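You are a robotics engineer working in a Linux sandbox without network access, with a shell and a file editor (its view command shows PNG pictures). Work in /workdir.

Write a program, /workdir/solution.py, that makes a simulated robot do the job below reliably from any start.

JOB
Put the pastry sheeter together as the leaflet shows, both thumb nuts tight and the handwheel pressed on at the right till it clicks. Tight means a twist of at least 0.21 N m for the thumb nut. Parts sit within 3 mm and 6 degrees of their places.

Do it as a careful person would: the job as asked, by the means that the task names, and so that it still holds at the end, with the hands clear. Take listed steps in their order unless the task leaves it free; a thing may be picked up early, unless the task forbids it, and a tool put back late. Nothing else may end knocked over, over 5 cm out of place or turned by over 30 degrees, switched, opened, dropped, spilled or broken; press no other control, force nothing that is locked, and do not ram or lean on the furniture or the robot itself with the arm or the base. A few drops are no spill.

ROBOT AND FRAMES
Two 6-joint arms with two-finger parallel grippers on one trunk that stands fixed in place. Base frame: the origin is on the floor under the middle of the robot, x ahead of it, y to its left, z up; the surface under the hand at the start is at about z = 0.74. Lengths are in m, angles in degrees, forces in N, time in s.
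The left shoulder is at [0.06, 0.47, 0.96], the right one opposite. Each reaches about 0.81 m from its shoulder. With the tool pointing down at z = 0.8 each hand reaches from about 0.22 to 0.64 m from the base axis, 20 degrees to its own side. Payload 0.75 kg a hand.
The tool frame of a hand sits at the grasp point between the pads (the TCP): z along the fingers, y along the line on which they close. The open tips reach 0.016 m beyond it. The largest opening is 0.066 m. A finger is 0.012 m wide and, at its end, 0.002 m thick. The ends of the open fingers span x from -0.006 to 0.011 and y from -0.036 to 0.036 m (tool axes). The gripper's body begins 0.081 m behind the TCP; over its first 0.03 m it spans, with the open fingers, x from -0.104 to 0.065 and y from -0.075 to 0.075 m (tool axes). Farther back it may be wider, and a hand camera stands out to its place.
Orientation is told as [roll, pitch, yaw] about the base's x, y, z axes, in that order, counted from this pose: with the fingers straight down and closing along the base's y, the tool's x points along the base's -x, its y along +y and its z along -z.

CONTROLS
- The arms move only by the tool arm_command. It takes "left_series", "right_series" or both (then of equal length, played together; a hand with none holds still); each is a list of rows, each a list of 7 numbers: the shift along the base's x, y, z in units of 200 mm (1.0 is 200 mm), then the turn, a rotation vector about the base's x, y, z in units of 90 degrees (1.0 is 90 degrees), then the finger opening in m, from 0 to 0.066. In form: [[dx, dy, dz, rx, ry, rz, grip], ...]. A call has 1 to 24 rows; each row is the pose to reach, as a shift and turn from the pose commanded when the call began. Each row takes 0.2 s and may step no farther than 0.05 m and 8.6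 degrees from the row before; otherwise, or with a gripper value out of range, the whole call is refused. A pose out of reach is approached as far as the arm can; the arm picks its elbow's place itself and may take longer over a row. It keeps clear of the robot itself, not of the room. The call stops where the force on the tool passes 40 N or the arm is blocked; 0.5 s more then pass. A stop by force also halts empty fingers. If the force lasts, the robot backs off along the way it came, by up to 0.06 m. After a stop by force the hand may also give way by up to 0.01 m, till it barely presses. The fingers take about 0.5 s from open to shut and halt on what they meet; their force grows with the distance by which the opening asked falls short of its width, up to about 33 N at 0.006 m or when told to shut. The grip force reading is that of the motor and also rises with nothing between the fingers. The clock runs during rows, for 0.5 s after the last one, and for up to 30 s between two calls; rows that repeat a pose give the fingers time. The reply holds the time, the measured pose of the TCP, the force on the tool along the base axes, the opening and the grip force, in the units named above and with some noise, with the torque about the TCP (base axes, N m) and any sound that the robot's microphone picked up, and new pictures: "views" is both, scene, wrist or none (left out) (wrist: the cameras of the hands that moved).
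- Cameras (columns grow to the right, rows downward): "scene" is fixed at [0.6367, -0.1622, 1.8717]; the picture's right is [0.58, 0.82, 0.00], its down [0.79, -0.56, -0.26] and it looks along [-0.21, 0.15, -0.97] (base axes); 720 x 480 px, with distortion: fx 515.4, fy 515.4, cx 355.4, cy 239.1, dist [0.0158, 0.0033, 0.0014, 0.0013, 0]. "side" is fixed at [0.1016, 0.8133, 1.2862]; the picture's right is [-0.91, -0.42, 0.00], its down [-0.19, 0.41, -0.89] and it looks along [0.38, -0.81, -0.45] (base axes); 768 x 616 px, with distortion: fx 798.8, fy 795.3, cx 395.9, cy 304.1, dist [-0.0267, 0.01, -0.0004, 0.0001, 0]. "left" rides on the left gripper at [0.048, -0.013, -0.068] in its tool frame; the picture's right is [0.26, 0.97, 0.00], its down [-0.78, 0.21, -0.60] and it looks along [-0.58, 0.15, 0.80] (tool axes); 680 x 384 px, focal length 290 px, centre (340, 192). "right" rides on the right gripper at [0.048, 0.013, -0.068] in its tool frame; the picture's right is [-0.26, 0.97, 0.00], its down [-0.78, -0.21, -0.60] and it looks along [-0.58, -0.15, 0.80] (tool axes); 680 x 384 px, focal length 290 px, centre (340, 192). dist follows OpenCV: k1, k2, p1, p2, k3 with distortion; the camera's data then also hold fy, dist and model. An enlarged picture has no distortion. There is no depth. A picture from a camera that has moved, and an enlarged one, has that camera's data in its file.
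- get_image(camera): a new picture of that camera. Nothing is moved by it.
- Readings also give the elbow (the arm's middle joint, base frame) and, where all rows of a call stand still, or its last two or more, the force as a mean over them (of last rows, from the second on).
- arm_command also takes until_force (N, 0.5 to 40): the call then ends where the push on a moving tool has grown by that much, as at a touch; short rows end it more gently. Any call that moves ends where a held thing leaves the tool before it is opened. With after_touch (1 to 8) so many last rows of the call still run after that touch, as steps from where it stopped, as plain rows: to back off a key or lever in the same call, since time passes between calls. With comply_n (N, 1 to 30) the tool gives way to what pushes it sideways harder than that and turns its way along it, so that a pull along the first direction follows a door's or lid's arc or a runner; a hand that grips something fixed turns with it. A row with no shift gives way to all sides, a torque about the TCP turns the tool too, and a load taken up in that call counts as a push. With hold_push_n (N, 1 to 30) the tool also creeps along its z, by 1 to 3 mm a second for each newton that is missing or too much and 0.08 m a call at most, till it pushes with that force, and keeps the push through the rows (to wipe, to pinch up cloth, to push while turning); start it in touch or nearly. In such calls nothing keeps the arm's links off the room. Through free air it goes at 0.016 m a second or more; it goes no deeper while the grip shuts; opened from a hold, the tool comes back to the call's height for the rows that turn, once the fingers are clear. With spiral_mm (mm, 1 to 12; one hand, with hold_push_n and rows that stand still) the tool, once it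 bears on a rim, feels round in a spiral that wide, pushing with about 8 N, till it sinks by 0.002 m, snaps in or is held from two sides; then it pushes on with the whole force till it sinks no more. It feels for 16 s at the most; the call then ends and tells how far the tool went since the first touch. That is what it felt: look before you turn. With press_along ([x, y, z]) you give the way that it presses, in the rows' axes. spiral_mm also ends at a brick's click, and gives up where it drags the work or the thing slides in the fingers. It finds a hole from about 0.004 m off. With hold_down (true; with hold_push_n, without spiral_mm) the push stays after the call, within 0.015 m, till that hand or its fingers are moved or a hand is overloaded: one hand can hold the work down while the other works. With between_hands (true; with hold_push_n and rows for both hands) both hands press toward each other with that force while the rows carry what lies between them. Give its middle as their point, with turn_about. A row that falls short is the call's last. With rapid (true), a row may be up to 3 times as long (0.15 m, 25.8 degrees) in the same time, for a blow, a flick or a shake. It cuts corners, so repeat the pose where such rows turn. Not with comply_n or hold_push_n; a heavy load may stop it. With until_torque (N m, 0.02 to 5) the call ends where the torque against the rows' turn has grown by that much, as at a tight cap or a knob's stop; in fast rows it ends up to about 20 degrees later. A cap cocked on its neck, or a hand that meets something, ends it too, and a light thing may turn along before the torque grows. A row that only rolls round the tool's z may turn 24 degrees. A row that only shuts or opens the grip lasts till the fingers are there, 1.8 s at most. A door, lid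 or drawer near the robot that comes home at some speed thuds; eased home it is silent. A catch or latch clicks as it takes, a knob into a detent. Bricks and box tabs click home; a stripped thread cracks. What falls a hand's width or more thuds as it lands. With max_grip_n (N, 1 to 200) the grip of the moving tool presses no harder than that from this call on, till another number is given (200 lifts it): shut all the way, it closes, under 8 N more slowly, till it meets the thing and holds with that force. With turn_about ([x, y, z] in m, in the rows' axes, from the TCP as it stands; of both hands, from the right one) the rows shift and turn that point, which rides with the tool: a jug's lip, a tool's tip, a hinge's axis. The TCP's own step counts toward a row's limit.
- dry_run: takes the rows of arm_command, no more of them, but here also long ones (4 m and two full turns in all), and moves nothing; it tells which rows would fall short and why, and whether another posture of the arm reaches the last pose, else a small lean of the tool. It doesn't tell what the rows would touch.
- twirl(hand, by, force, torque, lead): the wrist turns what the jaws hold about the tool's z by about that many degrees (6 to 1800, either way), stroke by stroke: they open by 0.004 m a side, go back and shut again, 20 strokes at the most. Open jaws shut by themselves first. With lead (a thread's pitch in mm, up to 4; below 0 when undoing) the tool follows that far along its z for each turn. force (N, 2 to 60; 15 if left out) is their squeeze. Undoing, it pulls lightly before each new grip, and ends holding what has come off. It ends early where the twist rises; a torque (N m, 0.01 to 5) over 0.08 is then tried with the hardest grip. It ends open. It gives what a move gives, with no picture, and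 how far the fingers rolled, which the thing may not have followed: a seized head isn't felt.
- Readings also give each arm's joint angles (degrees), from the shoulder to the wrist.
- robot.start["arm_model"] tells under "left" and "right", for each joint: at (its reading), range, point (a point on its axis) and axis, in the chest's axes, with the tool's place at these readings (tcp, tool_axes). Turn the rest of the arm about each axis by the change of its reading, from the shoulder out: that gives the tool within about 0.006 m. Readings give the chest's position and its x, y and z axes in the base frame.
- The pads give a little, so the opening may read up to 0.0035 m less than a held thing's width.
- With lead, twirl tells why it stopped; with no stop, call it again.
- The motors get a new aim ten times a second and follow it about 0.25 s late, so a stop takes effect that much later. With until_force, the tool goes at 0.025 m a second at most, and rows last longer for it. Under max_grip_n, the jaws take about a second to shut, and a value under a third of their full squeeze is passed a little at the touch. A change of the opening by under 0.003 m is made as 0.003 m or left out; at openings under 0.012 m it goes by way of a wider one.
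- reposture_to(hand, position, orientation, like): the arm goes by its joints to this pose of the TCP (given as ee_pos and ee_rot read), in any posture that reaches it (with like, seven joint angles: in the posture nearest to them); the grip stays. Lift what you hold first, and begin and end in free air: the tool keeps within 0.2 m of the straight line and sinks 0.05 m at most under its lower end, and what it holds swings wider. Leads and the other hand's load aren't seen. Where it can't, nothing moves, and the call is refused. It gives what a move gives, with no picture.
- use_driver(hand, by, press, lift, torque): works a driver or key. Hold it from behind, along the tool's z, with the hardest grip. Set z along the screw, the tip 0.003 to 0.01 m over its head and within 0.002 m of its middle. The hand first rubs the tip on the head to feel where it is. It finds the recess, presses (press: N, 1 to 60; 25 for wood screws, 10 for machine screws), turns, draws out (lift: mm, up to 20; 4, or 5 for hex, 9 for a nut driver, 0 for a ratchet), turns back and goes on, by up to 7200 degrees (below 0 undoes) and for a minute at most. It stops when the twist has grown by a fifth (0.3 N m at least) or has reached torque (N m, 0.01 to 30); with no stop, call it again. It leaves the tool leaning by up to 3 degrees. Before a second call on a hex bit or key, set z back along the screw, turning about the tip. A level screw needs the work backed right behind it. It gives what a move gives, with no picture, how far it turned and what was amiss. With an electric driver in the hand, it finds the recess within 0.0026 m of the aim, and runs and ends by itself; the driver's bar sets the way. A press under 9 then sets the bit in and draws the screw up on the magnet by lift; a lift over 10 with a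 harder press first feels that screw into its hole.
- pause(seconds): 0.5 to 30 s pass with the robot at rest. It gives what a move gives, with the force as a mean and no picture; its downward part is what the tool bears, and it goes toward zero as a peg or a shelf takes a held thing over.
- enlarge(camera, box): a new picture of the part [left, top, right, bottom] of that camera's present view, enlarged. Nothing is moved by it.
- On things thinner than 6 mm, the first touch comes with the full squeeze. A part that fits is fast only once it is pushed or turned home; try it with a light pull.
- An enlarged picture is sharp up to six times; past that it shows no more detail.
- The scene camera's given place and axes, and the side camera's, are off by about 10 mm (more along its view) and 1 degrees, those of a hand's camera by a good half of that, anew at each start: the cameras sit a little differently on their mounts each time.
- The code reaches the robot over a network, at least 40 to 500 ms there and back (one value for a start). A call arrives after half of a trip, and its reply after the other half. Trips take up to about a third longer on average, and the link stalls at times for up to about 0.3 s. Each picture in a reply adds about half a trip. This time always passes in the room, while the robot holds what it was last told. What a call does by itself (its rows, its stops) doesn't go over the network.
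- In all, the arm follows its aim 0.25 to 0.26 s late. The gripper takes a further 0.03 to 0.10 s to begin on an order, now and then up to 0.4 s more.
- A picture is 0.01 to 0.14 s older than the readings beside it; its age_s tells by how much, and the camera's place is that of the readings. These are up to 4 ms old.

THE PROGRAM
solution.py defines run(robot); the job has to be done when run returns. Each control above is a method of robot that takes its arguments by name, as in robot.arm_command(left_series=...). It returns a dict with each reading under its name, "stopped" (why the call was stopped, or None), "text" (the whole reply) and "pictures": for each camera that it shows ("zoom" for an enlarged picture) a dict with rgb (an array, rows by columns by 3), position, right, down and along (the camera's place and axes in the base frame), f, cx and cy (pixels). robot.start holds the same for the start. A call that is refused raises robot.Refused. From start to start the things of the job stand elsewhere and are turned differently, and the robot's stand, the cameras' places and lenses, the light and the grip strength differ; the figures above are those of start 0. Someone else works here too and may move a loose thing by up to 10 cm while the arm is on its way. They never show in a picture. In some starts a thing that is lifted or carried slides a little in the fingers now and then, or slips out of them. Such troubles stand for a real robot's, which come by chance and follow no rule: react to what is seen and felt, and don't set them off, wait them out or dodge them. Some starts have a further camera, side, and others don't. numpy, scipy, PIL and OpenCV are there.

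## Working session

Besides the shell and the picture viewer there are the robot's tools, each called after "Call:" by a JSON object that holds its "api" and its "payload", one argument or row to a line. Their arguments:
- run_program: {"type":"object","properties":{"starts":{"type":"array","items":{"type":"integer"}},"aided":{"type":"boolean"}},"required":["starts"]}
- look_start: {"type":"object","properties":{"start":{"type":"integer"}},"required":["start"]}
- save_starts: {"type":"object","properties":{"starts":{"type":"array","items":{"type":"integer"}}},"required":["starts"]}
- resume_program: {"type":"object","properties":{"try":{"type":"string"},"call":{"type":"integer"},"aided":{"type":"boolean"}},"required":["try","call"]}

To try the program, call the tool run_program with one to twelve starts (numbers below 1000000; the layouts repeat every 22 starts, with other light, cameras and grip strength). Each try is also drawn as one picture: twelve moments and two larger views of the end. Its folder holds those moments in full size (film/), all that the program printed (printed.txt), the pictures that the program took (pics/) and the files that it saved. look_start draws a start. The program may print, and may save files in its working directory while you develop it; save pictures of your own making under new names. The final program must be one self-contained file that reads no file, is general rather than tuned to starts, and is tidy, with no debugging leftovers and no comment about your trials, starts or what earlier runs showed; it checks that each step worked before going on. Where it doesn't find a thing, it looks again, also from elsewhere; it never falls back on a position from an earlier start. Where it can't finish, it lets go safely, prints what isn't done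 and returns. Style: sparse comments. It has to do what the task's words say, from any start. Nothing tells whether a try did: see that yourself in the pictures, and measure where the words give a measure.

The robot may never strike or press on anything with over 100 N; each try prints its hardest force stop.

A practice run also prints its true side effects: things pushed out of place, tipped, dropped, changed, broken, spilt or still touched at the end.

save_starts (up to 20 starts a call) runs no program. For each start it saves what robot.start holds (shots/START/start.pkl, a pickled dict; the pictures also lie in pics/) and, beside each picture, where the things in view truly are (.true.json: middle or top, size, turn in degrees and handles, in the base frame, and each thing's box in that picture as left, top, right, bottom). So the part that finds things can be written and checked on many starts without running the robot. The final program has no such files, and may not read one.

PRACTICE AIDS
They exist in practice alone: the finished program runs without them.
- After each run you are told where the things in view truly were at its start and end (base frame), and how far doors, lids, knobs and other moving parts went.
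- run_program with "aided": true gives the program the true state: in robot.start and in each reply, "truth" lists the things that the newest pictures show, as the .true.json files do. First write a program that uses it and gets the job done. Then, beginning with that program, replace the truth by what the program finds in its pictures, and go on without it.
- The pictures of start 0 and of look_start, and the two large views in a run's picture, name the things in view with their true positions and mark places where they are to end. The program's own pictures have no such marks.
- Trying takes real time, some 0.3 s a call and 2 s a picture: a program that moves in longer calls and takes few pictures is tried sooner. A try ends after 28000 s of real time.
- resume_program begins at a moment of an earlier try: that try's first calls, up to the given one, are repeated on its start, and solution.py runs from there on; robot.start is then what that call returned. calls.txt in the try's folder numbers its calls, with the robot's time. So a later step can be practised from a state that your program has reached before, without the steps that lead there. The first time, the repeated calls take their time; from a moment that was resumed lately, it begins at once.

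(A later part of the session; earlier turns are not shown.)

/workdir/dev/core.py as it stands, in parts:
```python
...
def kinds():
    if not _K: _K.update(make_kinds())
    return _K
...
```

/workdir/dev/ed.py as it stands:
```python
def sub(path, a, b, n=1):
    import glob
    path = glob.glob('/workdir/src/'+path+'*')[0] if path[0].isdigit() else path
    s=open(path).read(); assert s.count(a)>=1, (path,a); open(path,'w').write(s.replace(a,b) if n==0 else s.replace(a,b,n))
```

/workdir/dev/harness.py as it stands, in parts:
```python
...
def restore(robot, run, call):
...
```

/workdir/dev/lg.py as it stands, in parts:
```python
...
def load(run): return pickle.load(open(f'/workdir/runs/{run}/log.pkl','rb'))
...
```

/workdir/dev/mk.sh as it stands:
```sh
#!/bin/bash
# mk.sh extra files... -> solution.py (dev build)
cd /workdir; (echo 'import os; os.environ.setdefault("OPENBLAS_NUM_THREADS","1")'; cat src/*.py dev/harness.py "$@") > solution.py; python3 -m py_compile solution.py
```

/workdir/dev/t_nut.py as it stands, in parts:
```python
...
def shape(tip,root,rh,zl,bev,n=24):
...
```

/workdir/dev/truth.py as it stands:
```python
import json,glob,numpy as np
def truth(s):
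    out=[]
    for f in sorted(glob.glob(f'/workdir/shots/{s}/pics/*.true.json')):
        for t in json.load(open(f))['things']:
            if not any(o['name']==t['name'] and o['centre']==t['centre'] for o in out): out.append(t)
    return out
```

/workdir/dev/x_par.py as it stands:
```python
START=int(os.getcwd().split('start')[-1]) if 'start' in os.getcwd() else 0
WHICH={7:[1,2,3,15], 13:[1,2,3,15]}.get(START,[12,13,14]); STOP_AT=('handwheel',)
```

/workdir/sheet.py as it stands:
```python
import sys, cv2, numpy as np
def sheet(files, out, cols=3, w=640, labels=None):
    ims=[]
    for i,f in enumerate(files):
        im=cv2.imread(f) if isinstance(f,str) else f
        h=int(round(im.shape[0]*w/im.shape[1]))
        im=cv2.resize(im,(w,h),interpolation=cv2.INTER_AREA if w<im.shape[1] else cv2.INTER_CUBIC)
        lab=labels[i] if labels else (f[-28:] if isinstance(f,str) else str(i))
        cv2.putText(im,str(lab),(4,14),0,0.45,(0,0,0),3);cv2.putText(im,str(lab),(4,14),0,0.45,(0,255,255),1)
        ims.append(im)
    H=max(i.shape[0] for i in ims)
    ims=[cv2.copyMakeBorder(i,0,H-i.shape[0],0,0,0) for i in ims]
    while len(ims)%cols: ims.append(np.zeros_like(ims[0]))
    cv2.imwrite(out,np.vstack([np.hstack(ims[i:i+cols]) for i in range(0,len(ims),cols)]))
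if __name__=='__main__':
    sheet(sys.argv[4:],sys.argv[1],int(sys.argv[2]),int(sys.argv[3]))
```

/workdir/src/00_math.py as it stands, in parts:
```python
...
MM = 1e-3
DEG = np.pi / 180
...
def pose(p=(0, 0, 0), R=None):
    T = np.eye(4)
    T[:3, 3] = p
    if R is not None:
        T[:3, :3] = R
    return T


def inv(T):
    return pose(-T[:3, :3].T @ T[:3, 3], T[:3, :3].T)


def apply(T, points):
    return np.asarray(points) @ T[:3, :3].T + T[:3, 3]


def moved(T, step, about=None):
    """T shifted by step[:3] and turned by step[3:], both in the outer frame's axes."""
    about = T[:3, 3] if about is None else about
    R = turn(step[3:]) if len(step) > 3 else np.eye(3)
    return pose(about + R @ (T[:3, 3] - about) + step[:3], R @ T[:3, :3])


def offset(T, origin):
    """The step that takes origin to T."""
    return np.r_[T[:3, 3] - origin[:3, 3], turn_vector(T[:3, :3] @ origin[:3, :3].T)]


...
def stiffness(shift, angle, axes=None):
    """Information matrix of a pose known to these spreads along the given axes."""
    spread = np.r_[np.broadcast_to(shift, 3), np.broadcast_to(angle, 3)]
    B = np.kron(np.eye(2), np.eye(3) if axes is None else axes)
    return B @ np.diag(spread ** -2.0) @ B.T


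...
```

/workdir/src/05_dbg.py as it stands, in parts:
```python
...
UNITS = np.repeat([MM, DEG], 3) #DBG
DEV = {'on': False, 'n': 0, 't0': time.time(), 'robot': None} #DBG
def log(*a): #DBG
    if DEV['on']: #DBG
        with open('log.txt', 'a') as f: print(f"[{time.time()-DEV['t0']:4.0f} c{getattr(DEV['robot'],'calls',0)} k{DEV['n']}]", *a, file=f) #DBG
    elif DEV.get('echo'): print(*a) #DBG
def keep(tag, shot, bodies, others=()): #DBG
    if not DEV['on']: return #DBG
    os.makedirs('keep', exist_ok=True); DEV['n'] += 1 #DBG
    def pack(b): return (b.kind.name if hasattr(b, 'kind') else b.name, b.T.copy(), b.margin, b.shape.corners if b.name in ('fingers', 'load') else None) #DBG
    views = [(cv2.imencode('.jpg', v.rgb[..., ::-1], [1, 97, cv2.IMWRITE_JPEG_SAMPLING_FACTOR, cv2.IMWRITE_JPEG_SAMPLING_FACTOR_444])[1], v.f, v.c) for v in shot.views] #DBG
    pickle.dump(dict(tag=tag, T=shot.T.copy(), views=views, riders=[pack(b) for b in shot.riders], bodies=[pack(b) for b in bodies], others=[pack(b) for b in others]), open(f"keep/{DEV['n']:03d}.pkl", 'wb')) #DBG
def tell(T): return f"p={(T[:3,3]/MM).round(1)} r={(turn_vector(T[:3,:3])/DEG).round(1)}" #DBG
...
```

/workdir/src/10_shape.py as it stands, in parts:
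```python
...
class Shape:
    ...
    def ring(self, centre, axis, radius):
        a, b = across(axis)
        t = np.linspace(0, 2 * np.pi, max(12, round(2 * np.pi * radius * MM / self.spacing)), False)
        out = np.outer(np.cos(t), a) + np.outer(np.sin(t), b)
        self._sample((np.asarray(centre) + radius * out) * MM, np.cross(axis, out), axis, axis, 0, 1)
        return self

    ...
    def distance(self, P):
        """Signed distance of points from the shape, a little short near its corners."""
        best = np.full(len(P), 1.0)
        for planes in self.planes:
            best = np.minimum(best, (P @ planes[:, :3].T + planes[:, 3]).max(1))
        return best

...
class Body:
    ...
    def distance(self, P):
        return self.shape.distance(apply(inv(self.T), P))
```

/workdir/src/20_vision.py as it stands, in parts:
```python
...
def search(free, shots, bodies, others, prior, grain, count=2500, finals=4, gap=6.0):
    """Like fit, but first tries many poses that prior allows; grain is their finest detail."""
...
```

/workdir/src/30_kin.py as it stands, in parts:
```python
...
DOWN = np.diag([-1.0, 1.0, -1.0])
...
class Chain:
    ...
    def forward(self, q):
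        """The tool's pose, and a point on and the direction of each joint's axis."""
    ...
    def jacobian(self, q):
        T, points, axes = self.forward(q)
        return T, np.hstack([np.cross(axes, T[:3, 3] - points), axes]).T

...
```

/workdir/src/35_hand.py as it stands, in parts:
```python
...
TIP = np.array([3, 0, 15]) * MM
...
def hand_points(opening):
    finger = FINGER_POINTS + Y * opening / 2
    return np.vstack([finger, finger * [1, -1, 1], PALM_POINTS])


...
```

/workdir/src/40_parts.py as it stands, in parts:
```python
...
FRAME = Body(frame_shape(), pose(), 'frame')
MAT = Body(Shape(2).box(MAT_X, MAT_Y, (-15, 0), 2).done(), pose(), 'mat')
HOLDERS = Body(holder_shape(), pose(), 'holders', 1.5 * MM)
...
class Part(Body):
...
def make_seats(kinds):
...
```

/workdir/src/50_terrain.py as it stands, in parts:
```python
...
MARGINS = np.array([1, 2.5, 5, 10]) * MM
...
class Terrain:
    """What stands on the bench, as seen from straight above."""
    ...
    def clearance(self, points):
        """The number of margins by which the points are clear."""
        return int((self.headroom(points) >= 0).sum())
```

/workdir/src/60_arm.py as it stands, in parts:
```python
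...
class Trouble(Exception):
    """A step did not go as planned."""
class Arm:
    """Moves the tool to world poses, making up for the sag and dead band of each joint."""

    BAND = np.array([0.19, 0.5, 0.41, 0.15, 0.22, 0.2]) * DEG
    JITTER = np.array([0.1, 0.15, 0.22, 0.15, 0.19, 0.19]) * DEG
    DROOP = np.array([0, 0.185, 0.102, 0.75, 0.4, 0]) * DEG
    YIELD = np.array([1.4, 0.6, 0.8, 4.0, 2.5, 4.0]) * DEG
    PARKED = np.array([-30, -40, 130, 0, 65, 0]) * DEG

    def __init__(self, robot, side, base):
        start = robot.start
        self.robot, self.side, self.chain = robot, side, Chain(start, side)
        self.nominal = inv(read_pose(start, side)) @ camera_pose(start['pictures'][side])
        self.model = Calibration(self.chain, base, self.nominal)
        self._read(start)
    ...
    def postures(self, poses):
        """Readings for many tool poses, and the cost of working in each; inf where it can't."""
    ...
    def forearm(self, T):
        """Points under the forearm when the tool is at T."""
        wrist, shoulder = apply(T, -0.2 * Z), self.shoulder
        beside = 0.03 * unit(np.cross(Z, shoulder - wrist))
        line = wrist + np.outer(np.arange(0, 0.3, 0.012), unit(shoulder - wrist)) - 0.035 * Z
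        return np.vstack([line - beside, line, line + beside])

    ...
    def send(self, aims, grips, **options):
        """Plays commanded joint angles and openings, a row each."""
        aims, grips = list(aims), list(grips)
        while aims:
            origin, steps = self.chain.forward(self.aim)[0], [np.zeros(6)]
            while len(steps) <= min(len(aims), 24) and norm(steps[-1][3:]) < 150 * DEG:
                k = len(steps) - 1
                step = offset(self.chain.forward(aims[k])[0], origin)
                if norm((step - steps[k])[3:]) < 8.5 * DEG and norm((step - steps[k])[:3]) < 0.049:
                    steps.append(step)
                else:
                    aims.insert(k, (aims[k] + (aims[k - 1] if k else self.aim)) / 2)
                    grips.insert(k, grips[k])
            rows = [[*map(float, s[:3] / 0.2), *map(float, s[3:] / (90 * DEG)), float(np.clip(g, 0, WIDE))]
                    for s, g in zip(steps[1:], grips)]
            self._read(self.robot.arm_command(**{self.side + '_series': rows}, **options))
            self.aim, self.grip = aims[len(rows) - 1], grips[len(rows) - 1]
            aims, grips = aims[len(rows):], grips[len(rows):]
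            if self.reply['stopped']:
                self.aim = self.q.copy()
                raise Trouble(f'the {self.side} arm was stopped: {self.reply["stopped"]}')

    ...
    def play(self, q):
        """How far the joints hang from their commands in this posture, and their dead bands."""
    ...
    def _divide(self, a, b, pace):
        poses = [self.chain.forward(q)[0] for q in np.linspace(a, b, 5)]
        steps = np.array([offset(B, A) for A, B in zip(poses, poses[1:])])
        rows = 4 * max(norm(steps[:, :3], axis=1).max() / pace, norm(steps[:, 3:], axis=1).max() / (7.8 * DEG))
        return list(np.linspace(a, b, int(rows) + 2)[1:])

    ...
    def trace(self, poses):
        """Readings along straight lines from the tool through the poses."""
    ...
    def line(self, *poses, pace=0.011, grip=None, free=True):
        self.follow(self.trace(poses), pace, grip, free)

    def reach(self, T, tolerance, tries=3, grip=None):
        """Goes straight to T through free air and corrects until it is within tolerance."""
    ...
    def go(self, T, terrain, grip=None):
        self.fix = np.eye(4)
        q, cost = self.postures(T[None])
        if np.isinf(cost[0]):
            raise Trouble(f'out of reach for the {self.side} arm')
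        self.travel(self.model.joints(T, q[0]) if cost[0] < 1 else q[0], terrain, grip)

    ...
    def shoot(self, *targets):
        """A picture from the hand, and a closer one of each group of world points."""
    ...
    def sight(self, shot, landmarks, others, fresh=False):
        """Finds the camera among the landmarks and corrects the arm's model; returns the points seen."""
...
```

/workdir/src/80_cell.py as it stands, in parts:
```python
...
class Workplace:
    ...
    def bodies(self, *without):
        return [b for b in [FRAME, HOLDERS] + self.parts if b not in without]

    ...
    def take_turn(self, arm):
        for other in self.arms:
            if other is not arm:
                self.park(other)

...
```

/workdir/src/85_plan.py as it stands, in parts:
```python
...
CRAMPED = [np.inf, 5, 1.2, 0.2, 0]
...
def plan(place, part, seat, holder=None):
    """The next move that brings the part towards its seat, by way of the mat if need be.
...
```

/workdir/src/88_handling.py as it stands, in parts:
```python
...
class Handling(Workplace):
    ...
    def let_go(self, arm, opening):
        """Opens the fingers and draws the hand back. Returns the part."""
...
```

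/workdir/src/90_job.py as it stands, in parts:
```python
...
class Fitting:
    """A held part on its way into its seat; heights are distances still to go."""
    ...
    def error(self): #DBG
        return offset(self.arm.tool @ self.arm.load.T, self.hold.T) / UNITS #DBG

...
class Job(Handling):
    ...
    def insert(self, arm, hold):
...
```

```bash
cd /workdir; grep -h "   ! " runs/*/log.txt | sed 's/^\[[^]]*\]//' | cut -c1-220 | sort | uniq -c | sort -rn | head -12; cat src/35_hand.py; sed -n 1,134p src/30_kin.py
```

```text
      2     ! arm_command stopped in row 5 (right hand): the force on the tool passed its limit at 40 N (the readings are from after the stop); the commanded pose is now the measured one []
      1     ! arm_command stopped in row 7 (right hand): the held thing left the tool; the commanded pose is now the measured one []
      1     ! arm_command stopped in row 7 (right hand): the force on the tool passed its limit at 40 N (the readings are from after the stop); the commanded pose is now the measured one []
      1     ! arm_command stopped in row 6 (right hand): the held thing left the tool; the commanded pose is now the measured one []
      1     ! arm_command stopped in row 21 (right hand): the force on the tool passed its limit at 40 N (the readings are from after the stop); the commanded pose is now the measured one []
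      1     ! arm_command stopped in row 2 (right hand): the force on the tool passed its limit at 40 N (the readings are from after the stop); the commanded pose is now the measured one []
# ---------------------------------------------------------------- the gripper's shape

WIDE = 0.066
TIP = np.array([3, 0, 15]) * MM
FINGER = [(16, -2.2, 8.2, 0, 1.5), (-34, -21.5, 21, 5.3, 24.3), (-47, -26.5, 27, 6.6, 27.8),
          (-58, -28, 27.5, 7.8, 27.8), (-74, -19.5, 19.5, 8, 27.8)]


def skin(solids, spacing):
    """Points spread over the surfaces of convex solids."""
    points = []
    for corners in solids:
        for a, b, c in corners[ConvexHull(corners).simplices]:
            n = int(max(norm(b - a), norm(c - a), norm(c - b)) / spacing * 1.5) + 1
            i, j = np.nonzero(np.add.outer(np.arange(n + 1), np.arange(n + 1)) <= n)
            points.append(a + np.outer(i / n, b - a) + np.outer(j / n, c - a))
    points = np.vstack(list(solids) + points)
    return points[np.sort(np.unique(np.round(points / spacing), axis=0, return_index=True)[1])]


def finger_corners(sections):
    return np.array([(x, y, z) for z, x0, x1, y0, y1 in sections for x in (x0, x1) for y in (y0, y1)]) * MM


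def palm_points():
    def slab(outline, half):
        return np.array([(x, y, z) for x, z in outline for y in (-half, half)]) * MM

    return skin([slab([(-21, -74), (21, -74), (29, -92), (20, -103), (-21, -103)], 76),
                 slab([(-104, -95), (-120, -123), (-79, -141), (-66, -114)], 22),
                 slab([(-42, -87), (-70, -114), (-70, -135), (15, -135), (15, -87)], 18),
                 slab([(20, -85), (48, -71), (61, -83), (52, -93), (20, -93)], 25),
                 slab([(-40, -135), (40, -135), (40, -215), (-40, -215)], 32)], 9 * MM)


FINGER_POINTS = np.vstack([skin([finger_corners(FINGER[:2])], 2.8 * MM),
                           skin([finger_corners(FINGER[1:])], 6 * MM)])
PALM_POINTS = palm_points()


def hand_points(opening):
    finger = FINGER_POINTS + Y * opening / 2
    return np.vstack([finger, finger * [1, -1, 1], PALM_POINTS])


HAND_CORNERS = hand_points(0.02)[ConvexHull(hand_points(0.02)).vertices]
OPEN_HAND = np.vstack([hand_points(WIDE)[ConvexHull(hand_points(WIDE)).vertices], hand_points(WIDE)[::37]])


def finger_shape(opening):
    s = Shape()
    corners = (finger_corners(FINGER) + Y * opening / 2) / MM
    s.solid(corners)
    s.solid(corners * [1, -1, 1])
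    return s.done()


# ---------------------------------------------------------------- arm kinematics

DOWN = np.diag([-1.0, 1.0, -1.0])
JOINTS = [0, 1, 3, 4, 5, 6]


def read_pose(reply, side):
    R = Rotation.from_euler('xyz', reply[side + '_ee_rot'], degrees=True).as_matrix()
    return pose(reply[side + '_ee_pos'], R @ DOWN)


class Chain:
    """The joints of one arm as the motors read them, in the base frame."""

    def __init__(self, start, side):
        model = start['arm_model'][side]
        chest = np.array(start['chest position'])
        self.rest = np.array(model['at'])[JOINTS] * DEG
        self.range = np.array(model['range'])[JOINTS] * DEG
        self.points = np.array(model['point'])[JOINTS] + chest
        self.axes = unit(np.array(model['axis'])[JOINTS])
        u, _, vt = np.linalg.svd(np.array(model['tool_axes']).T)
        self.tool = pose(model['tcp'] + chest, u @ vt)

    def forward(self, q):
        """The tool's pose, and a point on and the direction of each joint's axis."""
        R, p = np.eye(3), np.zeros(3)
        points, axes = np.empty((6, 3)), np.empty((6, 3))
        for i in range(6):
            points[i], axes[i] = R @ self.points[i] + p, R @ self.axes[i]
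            R = turn(axes[i] * (q[i] - self.rest[i])) @ R
            p = points[i] - R @ self.points[i]
        return pose(p, R) @ self.tool, points, axes

    def carry(self, qs, points):
        """Where points of the tool's frame are in each of many postures."""
        points = apply(self.tool, points)[None]
        for i in reversed(range(6)):
            R = Rotation.from_rotvec(np.outer(qs[:, i] - self.rest[i], self.axes[i])).as_matrix()
            points = (points - self.points[i]) @ R.transpose(0, 2, 1) + self.points[i]
        return points

    def jacobian(self, q):
        T, points, axes = self.forward(q)
        return T, np.hstack([np.cross(axes, T[:3, 3] - points), axes]).T

    def solve(self, T, q):
        """Joint angles near q that reach T, or None."""
        q = np.array(q, float)
        for _ in range(25):
            at, J = self.jacobian(q)
            error = np.r_[T[:3, 3] - at[:3, 3], cv2.Rodrigues(T[:3, :3] @ at[:3, :3].T)[0].ravel()]
            if norm(error) < 2e-4:
                return q
            step = np.linalg.solve(J.T @ J + 2e-5 * np.eye(6), J.T @ error)
            q += step * min(1, 0.5 / np.abs(step).max())
        return None

    def postures(self, poses):
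        """Elbow-up joint angles for many poses at once, with the elbow's bend; 0 is out of reach."""
        upright, points, axes = self.forward(np.zeros(6))
        signs = np.sign(axes[np.arange(6), [2, 1, 1, 2, 1, 2]])
        upper, fore = points[2] - points[1], norm(points[4] - points[2])
        R = poses[:, :3, :3] @ upright[:3, :3].T
        wrist = poses[:, :3, 3] - R @ (upright[:3, 3] - points[4]) - points[1]
        heading = np.arctan2(wrist[:, 1], wrist[:, 0])
        bend = np.arccos(np.clip(((wrist ** 2).sum(1) - upper @ upper - fore ** 2) / (2 * norm(upper) * fore), -1, 1))
        slope = (np.arctan2(norm(wrist[:, :2], axis=1), wrist[:, 2])
                 - np.arctan2(fore * np.sin(bend), norm(upper) + fore * np.cos(bend)))
        crook = np.arctan2(upper[0], upper[2])
        W = Rotation.from_euler('ZY', np.c_[heading, slope + bend]).as_matrix().transpose(0, 2, 1) @ R
        return signs * np.c_[heading, slope - crook, bend + crook, np.arctan2(W[:, 1, 2], W[:, 0, 2]),
                             np.arccos(np.clip(W[:, 2, 2], -1, 1)), np.arctan2(W[:, 2, 1], -W[:, 2, 0])], bend

    def slack(self, q):
        """How far the nearest joint is from its limit."""
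        return np.minimum(q - self.range[:, 0], self.range[:, 1] - q).min(-1)


class Calibration:
    """Maps an arm's readings to the world: a base pose, joint offsets and the camera's mount."""

    SPREAD = np.r_[0.03, 0.03, 0.004, np.array([0.4, 0.4, 2.0]) * DEG,
                   np.full(6, 2 * DEG), np.full(3, 0.004), np.full(3, 0.6 * DEG)]

    def __init__(self, chain, base, mount):
        self.chain, self.base0, self.mount0 = chain, base, mount
        self.sightings = []
        self.covariance = np.diag(self.SPREAD ** 2)
        self._use(np.zeros(18))

    def _use(self, x):
        self.x, self.bias = x, x[6:12]
        self.base, self.mount = moved(self.base0, x[:6], np.zeros(3)), moved(self.mount0, x[12:])

    def tool(self, q):
        return self.base @ self.chain.forward(q + self.bias)[0]

    def camera(self, q):
        return self.tool(q) @ self.mount

    def joints(self, T, q):
        """The readings near q at which the tool truly is at T, or None."""
        q = self.chain.solve(inv(self.base) @ T, q + self.bias)
        return None if q is None else q - self.bias

    def _slopes(self, q):
        T, points, axes = self.chain.forward(q + self.bias)
        T, points, axes = self.base @ T, apply(self.base, points), axes @ self.base[:3, :3].T
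        C = T @ self.mount
        base = np.eye(6)
        base[:3, 3:] = np.cross(np.eye(3), C[:3, 3] - self.x[:3]).T
        joints = np.hstack([np.cross(axes, C[:3, 3] - points), axes]).T
        return C, np.hstack([base, joints, np.kron(np.eye(2), T[:3, :3])])

    def doubt(self, q):
        """Covariance of the camera's predicted pose."""
        J = self._slopes(q)[1]
        return J @ self.covariance @ J.T + np.diag(np.repeat([0.4 * MM, 0.06 * DEG], 3) ** 2)

    def learn(self, q, located):
        floor = np.diag(np.repeat([0.3 * MM, 0.04 * DEG], 3) ** 2)
        self.sightings.append((q, located.T, np.linalg.inv(4 * np.linalg.inv(located.information) + floor)))
        for _ in range(3):
            H, b = np.diag(self.SPREAD ** -2.0), -self.x / self.SPREAD ** 2
            for q, T, W in self.sightings:
                C, J = self._slopes(q)
                r = offset(T, C)
                W = W / (1 + r @ W @ r / 100) if len(self.sightings) > 6 else W
                H, b = H + J.T @ W @ J, b + J.T @ W @ r
            self.covariance = np.linalg.inv(H)
            self._use(self.x + self.covariance @ b)
```

```bash
cd /workdir; cat > /tmp/e.py <<'EOF'
import sys; sys.path.insert(0,'dev')
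from ed import sub
sub('40', "[(6, 13.9), (6.6, 14.4), (17.4, 14.4), (18, 13.9)]", "[(6, 14.15), (6.6, 14.8), (17.4, 14.8), (18, 14.15)]")
sub('40', "s.ring((0, 0, 18), Z, 4.25)", "s.ring((0, 0, 18), Z, 4.35)")
sub('60', '''    def wrench(self, point):''', '''    def press(self, T, force):
        """Bears on something with the fingertips while the tool stays at T: each joint is led by its share."""
        q = self.trace([T])[-1]
        tool, points, axes = self.chain.forward(q + self.model.bias)
        torque = (axes * np.cross(apply(tool, TIP) - points, force @ self.model.base[:3, :3])).sum(1)
        sag, band = self.play(q)
        aims = self._divide(self.aim, q - sag + np.tanh(3 * torque) * band + self.YIELD * torque, 0.01)
        self.send(aims + aims[-1:], [self.grip] * (len(aims) + 1))
        log('  press', force, 'torque', torque, 'lead', (self.aim - self.q + sag) / DEG) #DBG

    def wrench(self, point):''')
sub('85', '''def widest_stroke(''', '''def pressing_pose(place, wheel):
    """The arm and its tool pose that set the shut fingertips on the middle of the wheel most stiffly."""
    angles = np.array(list(itertools.product(range(-45, 46, 15), range(35, 81, 5), range(0, 360, 15))))
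    tools = np.tile(np.eye(4), (len(angles), 1, 1))
    tools[:, :3, :3] = Rotation.from_euler('ZXZ', angles, True).as_matrix() @ DOWN
    tools[:, :3, 3] = apply(wheel.T, -8 * MM * Y) - tools[:, :3, :3] @ TIP
    terrain, hand, best = place.terrain(wheel), hand_points(0), (np.inf, None, None)
    for arm in place.arms:
        arm.fix = np.eye(4)
        costs = np.maximum(*(arm.postures(pose(y * Y) @ tools)[1] for y in (-0.05, 0.01))) + 4 * (1 - tools[:, 1, 2] ** 2)
        for k in np.argsort(costs):
            if costs[k] >= best[0]:
                break
            points = apply(tools[k], hand[hand[:, 2] < 8 * MM])
            level = min(terrain.clearance(points), (wheel.distance(points).min() > MARGINS).sum())
            if terrain.clearance(arm.forearm(tools[k])) == 4 and costs[k] + CRAMPED[level] < best[0]:
                best = costs[k] + CRAMPED[level], arm, tools[k]
                log(' pressing', arm.side, angles[k], f'{costs[k]:.1f} level {level}') #DBG
    if best[1] is None:
        raise Trouble('no hand can press on the handwheel')
    return best[1:]


def widest_stroke(''')
EOF
python /tmp/e.py
cat > dev/x_t.py <<'EOF'
@harness
def run(robot):
    job = restore(robot, RUN, CALL)
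    arm = next(a for a in job.arms if a.load); seat = job.seats[15]
    hold = plan(job, arm.load, seat, arm).end
    fitting = Fitting(arm, hold)
    for push in (6, 0, -6, -14):
        arm.line(fitting.tool(push * MM), pace=0.004, free=False)
        log('  down ', push, fitting.error(), arm.wrench(arm.tool[:3,3]))
    log(arm.reply['text']); log(list(arm.reply))
    wheel = job.let_go(arm, hold.opening)
    def see():
        shot = arm.shoot(apply(wheel.T, wheel.shape.vertices)); arm.sight(shot, [FRAME], job.bodies())
        l = search(wheel, [shot], [wheel], job.bodies(wheel), stiffness(np.array([1,4,1])*MM, np.array([2,30,2])*DEG), 0.8*MM, 1500, 4, 4)
        keep('see', shot, [wheel], job.bodies(wheel))
        log('see', round(l.score,2), l.count, tell(wheel.T), np.sqrt(np.diag(np.linalg.inv(l.information))) / UNITS)
    see()
    arm, T = pressing_pose(job, wheel)
    job.take_turn(arm)
    arm.go(moved(T, -0.045 * Y), job.terrain(), 0)
    see()
    T[:3, 3] = apply(wheel.T, -8 * MM * Y) - T[:3, :3] @ TIP
    arm.reach(moved(T, -6 * MM * Y), 1.5 * MM)
    log('near', offset(arm.tool, T) / UNITS, arm.wrench(arm.tool[:3,3]))
    for f in (2, 5, 8, 11, 14, 17, 20, 23, 26, 29):
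        try: arm.press(moved(T, Y * max(0, offset(arm.tool, T)[1])), f * Y)
        except Trouble as t: log(t); break
        _, pts, axes = arm.chain.forward(arm.q)
        F, M = np.array(arm.reply[arm.side + '_contact_force']), np.array(arm.reply[arm.side + '_moment'])
        log(f, 'tip', (apply(arm.tool, TIP) - apply(T, TIP)) / MM, offset(arm.tool, T)[3:] / DEG, arm.wrench(apply(arm.tool, TIP)), 'tau', arm.chain.jacobian(arm.q)[1].T @ np.r_[F, M])
        log('    ', [l for l in arm.reply['text'].split('\n') if not l.startswith(('left_', 'right_', 'chest', 'time'))])
    arm.line(moved(T, -0.045 * Y), pace=0.012, free=False)
    see()
EOF
echo "RUN='025_start7'; CALL=153" > dev/x_par.py; dev/mk.sh dev/x_par.py dev/x_t.py
```

```text
(no output)
```

Call:
{"api": "resume_program", "payload": {
  "try": "025_start7",
  "call": 153
}}

```text
start 7: the program ran to its end; ended at 393 s after 22 calls; force stops 0; side effects: none; picture: runs/026_start7/film.png
truly, at the start (base frame, m): flour pan middle [0.375, -0.377, 0.763], turned -88.0 degrees; lower bearing middle [0.339, 0.1, 0.768], turned -59.0 degrees; lower bearing middle [0.287, 0.327, 0.768], turned 3.0 degrees; gap block middle [0.373, 0.437, 0.757], turned -149.0 degrees; gap block middle [0.228, 0.211, 0.775], turned -24.0 degrees; top block middle [0.264, 0.079, 0.768], turned -94.0 degrees; top block middle [0.444, 0.089, 0.768], turned 128.0 degrees; steel roller middle [0.445, 0.237, 0.777], turned 2.0 degrees; wooden roller middle [0.525, 0.248, 0.777], turned 2.0 degrees; dough table middle [0.46, -0.366, 0.766], turned 93.0 degrees; dough table middle [0.607, -0.397, 0.765], turned -151.0 degrees; finger guard middle [0.275, -0.05, 0.777], turned -88.0 degrees; bridge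 plate middle [0.361, 0.242, 0.777], turned -88.0 degrees; thumb nut middle [0.252, -0.339, 0.764], turned 165.0 degrees; thumb nut middle [0.275, -0.414, 0.764], turned 38.0 degrees; handwheel middle [0.303, -0.248, 0.793], turned 2.0 degrees
truly, at the end (base frame, m): flour pan middle [0.375, -0.377, 0.763], turned -88.0 degrees; lower bearing middle [0.448, -0.128, 0.808], turned -88.0 degrees; lower bearing middle [0.442, 0.042, 0.808], turned -88.0 degrees; gap block middle [0.373, 0.437, 0.757], turned -149.0 degrees; gap block middle [0.228, 0.211, 0.775], turned -24.0 degrees; top block middle [0.264, 0.079, 0.768], turned -94.0 degrees; top block middle [0.444, 0.089, 0.768], turned 128.0 degrees; steel roller middle [0.445, -0.05, 0.815], turned 2.0 degrees; wooden roller middle [0.525, 0.248, 0.777], turned 2.0 degrees; dough table middle [0.461, -0.341, 0.766], turned 96.0 degrees; dough table middle [0.607, -0.397, 0.765], turned -151.0 degrees; finger guard middle [0.275, -0.05, 0.777], turned -88.0 degrees; bridge plate middle [0.361, 0.243, 0.777], turned -88.0 degrees; thumb nut middle [0.252, -0.339, 0.764], turned 165.0 degrees; thumb nut middle [0.275, -0.413, 0.764], turned 38.0 degrees; handwheel middle [0.449, -0.165, 0.815], turned 2.0 degrees
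```

```bash
cd /workdir; cut -c1-260 runs/026_start7/log.txt | sed 's/array//g'
```

```text
[ 343 c153 k0]  plan handwheel: right g42 w14 cost 2.2 via 0 tilt [44] open 20 rel 9 
[ 350 c154 k0]   down  6 [ 0.02 -5.76 -0.41 -0.15 -0.14  0.19] (([-2.64, -5.33,  0.7 ]), ([0.13, 0.05, 0.17]))
[ 353 c155 k0]   down  0 [ 0.03 -0.99 -0.4  -0.15 -0.14 -0.1 ] (([-3.97, -6.4 ,  1.5 ]), ([0.13, 0.05, 0.13]))
[ 359 c156 k0]   down  -6 [ 0.32 -0.28 -0.55 -0.37 -0.03 -0.8 ] (([ -7.81, -11.6 ,   3.99]), ([ 0.31, -0.08,  0.25]))
[ 366 c157 k0]   down  -14 [-0.39 -1.11 -0.91 -0.72  0.48 -2.54] (([-23.05, -28.42,  11.49]), ([ 0.76, -0.7 ,  0.67]))
[ 366 c157 k0] time: 358.3
left_ee_pos: [0.2667, 0.5897, 1.0497]
left_ee_rot: [0.2, -25.5, 29.7]
left_contact_force: [-0.6, -0.3, 2.1]
left_moment: [0.03, -0.05, -0.02]
left_opening: 0.05
left_gripper_force: 0.2
left_joint angles: [-30.1, -40.0, 0.0, 129.7, 0.0, 64.8, -0.4]
left_elbow: [-0.0669, 0.396, 1.2281]
right_ee_pos: [0.4215, -0.1591, 0.8507]
right_ee_rot: [-2.0, -43.9, 0.3]
right_contact_force: [-22.3, -29.0, 11.5]
right_moment: [0.78, -0.68, 0.67]
right_opening: 0.0135
right_gripper_force: 31.2
right_joint angles: [54.9, 24.3, 0.0, 111.3, -67.9, 39.1, 108.7]
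right_elbow: [0.162, -0.3249, 1.2089]
right joints allow a turn about the tool's z of: [60.0, -280.0]
chest position: [-0.0005, -0.0005, 0.9599]
chest axes: [[1.0, 0.0, 0.0006], [0.0, 1.0, 0.0006], [-0.0006, -0.0006, 1.0]]
[ 366 c157 k0] ['stopped', 'text', 'time', 'left_ee_pos', 'left_ee_rot', 'left_contact_force', 'left_moment', 'left_opening', 'left_gripper_force', 'left_joint angles', 'left_elbow', 'right_ee_pos', 'right_ee_rot', 'right_contact_force', 'right_moment', 'right
[ 383 c162 k0]   sight right wrong 0.5 score 0.84 n 490 [-0.42  0.35 -0.27 -0.09 -0.11 -0.09]
[ 383 c162 k2] see 0.87 669 p=[  -1.4 -116.8   59.1] r=[  3.2 -42.   -2.1] [0.22 0.04 0.15 0.07 0.51 0.06]
[ 383 c162 k2]  pressing right [ 15  75 210] 0.6 level 1
[ 383 c162 k2]  pressing right [ 0 80 45] 0.8 level 2
[ 383 c162 k2]  pressing right [  0  70 210] 0.9 level 3
[ 393 c166 k2]   sight right wrong 0.6 score 0.79 n 448 [ 1.89 -1.39  0.68 -0.1   0.11  0.1 ]
[ 393 c166 k4] see 0.89 872 p=[  -1.2 -116.7   59. ] r=[  3.3 -42.2  -2.2] [0.03 0.08 0.03 0.12 0.21 0.14]
[ 396 c167 k4] near [ 0.12 -6.32  0.98  0.08 -0.18 -0.2 ] (([-6.26, -2.24,  3.81]), ([ 0.01, -0.02,  0.13]))
[ 403 c168 k4]   press [0. 2. 0.] torque [ 0.79 -0.06 -0.14  0.07  0.12 -0.  ] lead [ 1.59 -0.01 -0.45  0.19  0.06  0.04]
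[ 403 c168 k4] 2 tip [ 0.34 -1.21  2.38] [ 0.33 -0.03 -0.16] (([-0.65, -9.49, -1.21]), ([0.15, 0.06, 0.08])) tau [-3.47  0.95  1.15 -0.56 -0.49  0.04]
[ 403 c168 k4]      ["right joints allow a turn about the tool's z of: [80.0, -270.0]"]
[ 409 c169 k4]   press [0. 5. 0.] torque [ 1.99 -0.16 -0.35  0.17  0.31 -0.  ] lead [ 3.1  -0.32 -0.45  0.61  0.6  -0.47]
[ 409 c169 k4] 5 tip [1.61 0.25 3.8 ] [ 0.4   0.09 -0.21] (([ -2.78, -22.43,  -0.71]), ([ 0.05, -0.03, -0.29])) tau [-8.33  1.37  2.59 -1.1  -1.17  0.09]
[ 409 c169 k4]      ["right joints allow a turn about the tool's z of: [80.0, -270.0]", 'heard: snap']
[ 415 c170 k4]   press [0. 8. 0.] torque [ 3.18 -0.25 -0.56  0.27  0.49 -0.01] lead [ 4.86 -0.4  -0.31  0.04  0.26 -0.31]
[ 415 c170 k4] 8 tip [ 5.74  1.87 11.17] [ 1.75 -0.38 -0.66] (([  0.79, -27.63,   2.18]), ([-0.21, -0.  , -0.04])) tau [-11.28  -0.23   1.28  -0.64  -1.42   0.03]
[ 415 c170 k4]      ["right joints allow a turn about the tool's z of: [80.0, -270.0]"]
[ 420 c171 k4]   press [ 0. 11.  0.] torque [ 4.37 -0.35 -0.78  0.38  0.67 -0.01] lead [ 6.61 -0.45 -0.37  0.42  0.3  -0.01]
[ 420 c171 k4] 11 tip [ 6.6   3.59 14.52] [ 2.2  -0.9  -0.46] (([ -1.67, -29.67,   0.68]), ([-0.23, -0.06,  0.01])) tau [-11.35   0.77   2.45  -1.32  -1.43  -0.03]
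[ 420 c171 k4]      ["right joints allow a turn about the tool's z of: [80.0, -270.0]"]
[ 426 c172 k4]    ! arm_command stopped in row 3 (right hand): the arm was blocked (hand on something outside); the commanded pose is now the measured one []
[ 426 c172 k4] the right arm was stopped: stopped in row 3 (right hand): the arm was blocked (hand on something outside); the commanded pose is now the measured one
[ 432 c175 k4]   sight right wrong 0.6 score 0.73 n 473 [ 0.16 -2.94  0.97 -0.07  0.05 -0.09]
[ 433 c175 k6] see 0.88 852 p=[   0.3 -113.7   59.8] r=[  0.  -37.5  -0. ] [0.03 0.09 0.03 0.14 0.22 0.16]
[ 433 c175 k6] END cpu 7 rss 178
```

```bash
cd /workdir; cat > /tmp/e.py <<'EOF'
import sys; sys.path.insert(0,'dev')
from ed import sub
sub('60', "YIELD = np.array([1.4, 0.6, 0.8, 4.0, 2.5, 4.0]) * DEG", "YIELD = np.array([0.37, 0.15, 0.2, 0.7, 0.6, 1.5]) * DEG")
sub('60', '''            aims, grips = aims[len(rows):], grips[len(rows):]
''', '''            aims, grips = aims[len(rows):], grips[len(rows):]
            torques(self) #DBG
''')
open('src/05_dbg.py','a').write('''def torques(arm): #DBG
    if not DEV['on'] or arm.reply['stopped']: return #DBG
    w = np.r_[arm.reply[arm.side + '_contact_force'], arm.reply[arm.side + '_moment']] #DBG
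    load, arm.load = arm.load, None; own = arm.play(arm.q)[0] - arm.sag; arm.load = load #DBG
    with open('torques.pkl', 'ab') as f: pickle.dump(dict(call=DEV['robot'].calls, side=arm.side, aim=arm.aim, q=arm.q, own=own, tau=arm.chain.jacobian(arm.q)[1].T @ w, w=w, load=load and load.name), f) #DBG
''')
EOF
python /tmp/e.py; sed -i 's/for push in (6, 0, -6, -14)/for push in (6, 0, -3)/' dev/x_t.py; dev/mk.sh dev/x_par.py dev/x_t.py
```

```text
(no output)
```

Call:
{"api": "resume_program", "payload": {
  "try": "025_start7",
  "call": 153
}}

```text
start 7: the program ran to its end; ended at 397 s after 26 calls; force stops 0; side effects: none; picture: runs/027_start7/film.png
truly, at the start (base frame, m): flour pan middle [0.375, -0.377, 0.763], turned -88.0 degrees; lower bearing middle [0.339, 0.1, 0.768], turned -59.0 degrees; lower bearing middle [0.287, 0.327, 0.768], turned 3.0 degrees; gap block middle [0.373, 0.437, 0.757], turned -149.0 degrees; gap block middle [0.228, 0.211, 0.775], turned -24.0 degrees; top block middle [0.264, 0.079, 0.768], turned -94.0 degrees; top block middle [0.444, 0.089, 0.768], turned 128.0 degrees; steel roller middle [0.445, 0.237, 0.777], turned 2.0 degrees; wooden roller middle [0.525, 0.248, 0.777], turned 2.0 degrees; dough table middle [0.46, -0.366, 0.766], turned 93.0 degrees; dough table middle [0.607, -0.397, 0.765], turned -151.0 degrees; finger guard middle [0.275, -0.05, 0.777], turned -88.0 degrees; bridge plate middle [0.361, 0.242, 0.777], turned -88.0 degrees; thumb nut middle [0.252, -0.339, 0.764], turned 165.0 degrees; thumb nut middle [0.275, -0.414, 0.764], turned 38.0 degrees; handwheel middle [0.303, -0.248, 0.793], turned 2.0 degrees
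truly, at the end (base frame, m): flour pan middle [0.375, -0.377, 0.763], turned -88.0 degrees; lower bearing middle [0.448, -0.13, 0.808], turned -88.0 degrees; lower bearing middle [0.442, 0.04, 0.808], turned -88.0 degrees; gap block middle [0.373, 0.437, 0.757], turned -149.0 degrees; gap block middle [0.228, 0.211, 0.775], turned -24.0 degrees; top block middle [0.264, 0.079, 0.768], turned -94.0 degrees; top block middle [0.444, 0.089, 0.768], turned 128.0 degrees; steel roller middle [0.446, -0.052, 0.815], turned 2.0 degrees; wooden roller middle [0.525, 0.248, 0.777], turned 2.0 degrees; dough table middle [0.46, -0.366, 0.766], turned 93.0 degrees; dough table middle [0.607, -0.397, 0.765], turned -151.0 degrees; finger guard middle [0.275, -0.05, 0.777], turned -88.0 degrees; bridge plate middle [0.361, 0.243, 0.777], turned -88.0 degrees; thumb nut middle [0.252, -0.339, 0.764], turned 165.0 degrees; handwheel middle [0.45, -0.167, 0.815], turned 2.0 degrees; sheeter frame middle [0.445, -0.045, 0.832], turned -88.0 degrees
```

```bash
cd /workdir; grep -E "tip|heard|see |down|near|!" runs/027_start7/log.txt | cut -c1-200 | sed 's/array//g'; cat > dev/tq.py <<'EOF'
import pickle,sys,numpy as np
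np.set_printoptions(suppress=True,precision=3,linewidth=170)
for run in sys.argv[1:]:
    R=[]
    with open(f'/workdir/runs/{run}/torques.pkl','rb') as f:
        while True:
            try: R.append(pickle.load(f))
            except EOFError: break
    for side in ('left','right'):
        S=[r for r in R if r['side']==side]
        if len(S)<8: continue
        out=[]
        for j in range(6):
            y=np.degrees([r['aim'][j]-r['q'][j]+r['own'][j] for r in S]); A=np.array([[-r['tau'][j],1] for r in S])
            k=np.abs(A[:,0])<(10.5 if j==0 else 99)
            c=np.linalg.lstsq(A[k],y[k],rcond=None)[0]; out.append([*c,(y-A@c)[k].std(),np.abs(A[:,0]).max()])
        print(run,side,len(S)); print(np.array(out).T)
EOF
python dev/tq.py 027_start7
```

```text
[  15 c154 k0]   down  6 [-0.45 -6.78 -0.7   0.07  0.25 -0.19] (([-2.24, -5.24,  1.49]), ([ 0.07, -0.02,  0.1 ]))
[  20 c155 k0]   down  0 [-0.1  -0.97 -0.77  0.07  0.25 -0.19] (([-4.46, -5.99,  3.2 ]), ([0.07, 0.05, 0.12]))
[  26 c156 k0]   down  -3 [ 0.36  0.12 -0.67 -0.07  0.25 -0.42] (([-4.11, -8.  ,  3.79]), ([0.09, 0.07, 0.13]))
[  41 c161 k2] see 0.88 646 p=[  -0.4 -115.4   59.3] r=[  0.8 -41.2  -0.5] [0.24 0.03 0.18 0.07 0.6  0.05]
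[  52 c165 k4] see 0.79 683 p=[  -0.2 -114.9   59.3] r=[  0.9 -44.2  -0.3] [0.68 2.38 0.14 0.37 8.49 0.29]
[  55 c166 k4] near [-0.13 -6.29  0.09  0.1   0.08 -0.11] (([-5.96, -2.35,  4.21]), ([ 0.11, -0.02,  0.1 ]))
[  59 c167 k4] 2 tip [-0.22 -3.06  0.66] [ 0.21  0.31 -0.07] (([-5.19, -7.07,  0.1 ]), ([0.2 , 0.01, 0.01])) tau [-1.27  0.86  1.89 -1.01  0.55  0.01]
[  64 c168 k4] 5 tip [ 0.9  -2.81  1.14] [ 0.1   0.08 -0.01] (([ -2.78, -10.43,  -1.31]), ([ 0.17, -0.01, -0.  ])) tau [-3.32  1.22  1.62 -0.81 -0.11 -0.02]
[  69 c169 k4] 8 tip [ 1.42 -2.62  1.46] [ 0.19 -0.   -0.04] (([ -4.43, -12.18,  -2.11]), ([-0.08, -0.01, -0.26])) tau [-3.8   1.91  2.4  -1.13 -0.47  0.04]
[  74 c170 k4] 11 tip [ 1.45 -2.02  1.68] [ 0.26  0.01 -0.07] (([  0.2 , -15.1 ,  -4.42]), ([0.06, 0.02, 0.05])) tau [-6.    2.37  1.65 -0.8  -1.19 -0.  ]
[  78 c171 k4] 14 tip [ 1.05 -1.62  1.25] [ 0.12 -0.01 -0.01] (([ -1.91, -18.95,  -5.43]), ([ 0.34,  0.03, -0.04])) tau [-6.99  3.18  2.63 -1.17 -1.07  0.02]
[  78 c171 k4]      ["right joints allow a turn about the tool's z of: [280.0, -70.0]", 'heard: snap']
[  83 c172 k4] 17 tip [ 1.05 -1.52  1.25] [ 0.12 -0.01 -0.01] (([ -3.8 , -22.5 ,  -3.53]), ([-0.06, -0.  , -0.17])) tau [-7.97  2.75  3.1  -1.49 -1.04  0.02]
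[  88 c173 k4] 20 tip [ 1.05 -1.52  1.35] [ 0.12 -0.01 -0.01] (([ -0.62, -23.38,  -4.73]), ([-0.02, -0.02, -0.14])) tau [-9.22  2.84  2.42 -1.07 -1.58 -0.01]
[  92 c174 k4] 23 tip [ 1.03 -1.42  1.35] [ 0.12 -0.01  0.09] (([ -4.29, -25.89,  -5.73]), ([ 0.07, -0.04, -0.28])) tau [-9.28  3.84  3.78 -1.74 -1.42 -0.01]
[  97 c175 k4] 26 tip [ 1.06 -1.42  1.35] [ 0.12 -0.01 -0.01] (([  1.78, -27.15,  -6.34]), ([0.21, 0.04, 0.08])) tau [-11.2    3.34   2.25  -0.97  -1.93   0.  ]
[ 101 c176 k4] 29 tip [ 1.03 -1.42  1.35] [ 0.12 -0.01  0.09] (([ -0.24, -27.69,  -6.14]), ([ 0.05,  0.04, -0.  ])) tau [-10.91   3.58   2.86  -1.35  -1.86   0.02]
[ 108 c179 k6] see 0.89 669 p=[   0.6 -115.6   59.7] r=[  0.4 -56.9   0.1] [0.7  2.31 0.13 0.35 5.83 0.24]
027_start7 right 20
[[ 0.368  0.543  0.168  0.484  0.108  2.659]
 [ 0.119  0.565 -0.108  0.094  0.15  -0.138]
 [ 0.271  0.414  0.131  0.146  0.214  0.164]
 [11.201  3.835  3.782  1.744  1.927  0.043]]
```

```bash
cd /workdir; cat > dev/t_wh.py <<'EOF'
from core import *
K=kinds(); S=make_seats(K)
bodies=[FRAME,HOLDERS,MAT]+[Part(s.kind,s.T) for s in S[:15]]
ter=Terrain(bodies); seat=S[15]; seat.T[1,3]=-0.1145
for g in K['handwheel'].grasps:
    T=seat.T@g.T
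    if T[2,2]>0.1: continue
    row=[]
    for op in (14,20):
      for rel in (1.5,3,5,7,9):
        P=apply(moved(T,-rel*MM*Y),hand_points(op*MM))
        d=[b.distance(P).min() for b in bodies]
        row.append(f'{min(d)/MM:5.1f}/{ter.clearance(P)}')
      row.append(bodies[int(np.argmin(d))].name[:6])
    print(round(np.degrees(np.arctan2(T[0,2],-T[2,2]))), 'x' , T[:3,0].round(1), *row)
EOF
cd dev; OMP_NUM_THREADS=1 python t_wh.py; cat t_plan.py
```

```text
90 x [0. 0. 1.]  -7.3/0  -7.3/0  -7.3/0  -7.3/0  -7.3/0 mat  -7.3/0  -7.3/0  -7.3/0  -7.3/0  -7.3/0 mat
90 x [-0.  0. -1.]  -0.3/0   0.1/0   1.4/1   2.3/1   2.3/1 mat  -0.7/0  -0.7/0  -0.2/0   0.8/1   2.3/1 mat
75 x [0.3 0.  1. ]  -6.8/0  -6.8/0  -6.8/0  -6.8/0  -6.8/0 mat  -6.8/0  -6.8/0  -6.8/0  -6.8/0  -6.8/0 mat
75 x [-0.3  0.  -1. ]  -0.7/0  -0.3/0   1.4/1   2.8/2   3.4/2 dough   -1.1/0  -1.1/0  -0.3/0   0.4/0   2.4/2 dough 
60 x [0.5 0.  0.9]   0.2/0   0.3/1   2.1/2   3.4/2   5.1/3 dough   -1.1/0   0.1/0   0.2/0   1.1/1   2.4/2 dough 
60 x [-0.5  0.  -0.9]   3.0/2   3.3/2   4.1/2   4.8/2   6.1/3 dough    1.7/1   2.9/2   3.0/2   3.7/2   4.8/2 dough 
45 x [0.7 0.  0.7]   2.3/1   3.1/2   3.8/2   5.8/3   6.4/3 frame   0.2/0   1.2/0   2.8/1   3.2/2   4.8/2 frame
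45 x [-0.7  0.  -0.7]   1.2/0   2.7/0   3.2/1   4.0/2   5.7/2 frame  -0.0/0   0.5/0   1.7/0   3.2/1   3.2/2 frame
30 x [0.9 0.  0.5]  -4.4/0  -3.4/0  -2.7/0  -2.7/0  -2.7/0 bridge  -6.2/0  -5.3/0  -4.0/0  -2.7/0  -2.7/0 bridge
30 x [-0.9  0.  -0.5]  -4.0/0  -3.0/0  -2.7/0  -2.6/0  -2.4/0 bridge  -6.1/0  -5.0/0  -4.0/0  -2.7/0  -2.7/0 bridge
15 x [1.  0.  0.3]  -4.5/0  -3.7/0  -2.9/0  -2.9/0  -2.6/0 bridge  -6.4/0  -5.3/0  -4.0/0  -2.9/0  -2.9/0 bridge
15 x [-1.   0.  -0.3]  -4.5/0  -3.7/0  -2.7/0  -2.7/0  -2.7/0 bridge  -6.7/0  -5.3/0  -4.0/0  -2.7/0  -2.7/0 bridge
0 x [1. 0. 0.]  -5.5/0  -5.5/0  -5.5/0  -5.5/0  -5.5/0 thumb   -5.5/0  -5.5/0  -5.5/0  -5.5/0  -5.5/0 thumb 
0 x [-1.  0.  0.]  -5.5/0  -5.5/0  -5.5/0  -5.5/0  -5.5/0 thumb   -5.5/0  -5.5/0  -5.5/0  -5.5/0  -5.5/0 thumb 
-15 x [ 1.   0.  -0.3]  -5.9/0  -5.9/0  -5.9/0  -5.9/0  -5.9/0 thumb   -6.7/0  -5.9/0  -5.9/0  -5.9/0  -5.9/0 thumb 
-15 x [-1.   0.   0.3]  -5.8/0  -5.8/0  -5.8/0  -5.8/0  -5.8/0 thumb   -6.4/0  -5.8/0  -5.8/0  -5.8/0  -5.8/0 thumb 
-30 x [ 0.9  0.  -0.5]  -5.6/0  -5.6/0  -5.6/0  -5.6/0  -5.6/0 thumb   -6.1/0  -5.6/0  -5.6/0  -5.6/0  -5.6/0 thumb 
-30 x [-0.9  0.   0.5]  -5.2/0  -5.2/0  -5.2/0  -5.2/0  -5.2/0 thumb   -6.2/0  -5.3/0  -5.2/0  -5.2/0  -5.2/0 thumb 
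-45 x [ 0.7  0.  -0.7]   1.2/0   2.7/0   3.2/0   4.0/1   5.7/2 frame   0.5/0   0.5/0   1.7/0   3.2/0   3.2/1 frame
-45 x [-0.7  0.   0.7]   3.1/0   3.1/1   5.0/2   6.4/2   6.4/3 frame   1.2/0   2.7/0   3.1/0   4.0/1   5.8/2 frame
-60 x [ 0.5  0.  -0.9]   3.0/2   3.3/2   4.1/2   4.8/2   6.1/3 dough    1.7/1   2.9/2   3.0/2   3.7/2   4.8/2 dough 
-60 x [-0.5  0.   0.9]   0.2/0   0.3/1   2.1/2   3.4/2   5.1/3 dough   -1.1/0   0.1/0   0.2/0   1.1/1   2.4/2 dough 
from core import *
K=kinds()
class Stub:
    def __init__(s,st): s.start=st
def world(s):
    st=start(s); tr=truth(s); W=true_world(tr); w=Workplace.__new__(Workplace)
    w.kinds=K; w.seats=make_seats(K); w.parts=[]; w.trunk=Body(TRUNK,inv(W),'trunk'); w.arms=[Arm(Stub(st),side,inv(W)) for side in('left','right')]
    for t in tr:
        k=K[t['name']]; c=apply(inv(W),t['centre']); yaw=(t['yaw']-90)*DEG-turn_vector(W[:3,:3])[2]
        if k.holder is not None: T=k.holder
        else:
            h=t['foot_top_z'][1]-t['foot_top_z'][0]; r=0
            if t['tilt']>150: r=2
            elif t['tilt']>40: r=1 if (h<0.023 or 'nut' in k.name) else 2
            T=pose(c*[1,1,0],turn(Z*yaw))@k.rests[r]
            T=min(settle(k,T),key=lambda T:abs(apply(T,k.shape.centre)[2]-c[2]))
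        w.parts.append(Part(k,T))
    return w
if __name__=='__main__':
  for s in map(int,sys.argv[1:]):
    w=world(s); out=[]; t0=time.time()
    for seat in w.seats:
        loose=[p for p in w.parts if p.kind is seat.kind and not p.seat]; part=max(loose,key=lambda p:p.centre[1]); txt=''
        try:
            for i in range(4):
                m=plan(w,part,seat); part.T=m.end.T
                if i==0: c=m.cost
                txt+=m.arm.side[0].upper()
                if m.end.seat: break
            txt+=f'{c:.0f}/{np.degrees(np.arccos(-(m.end.T@m.grasp.T)[2,2])):.0f}'
        except Trouble as e: txt+='FAIL'
        part.T=seat.T; part.seat=seat; out.append(txt)
    print(s,' '.join(out),f'{time.time()-t0:.0f}s',flush=True)
```

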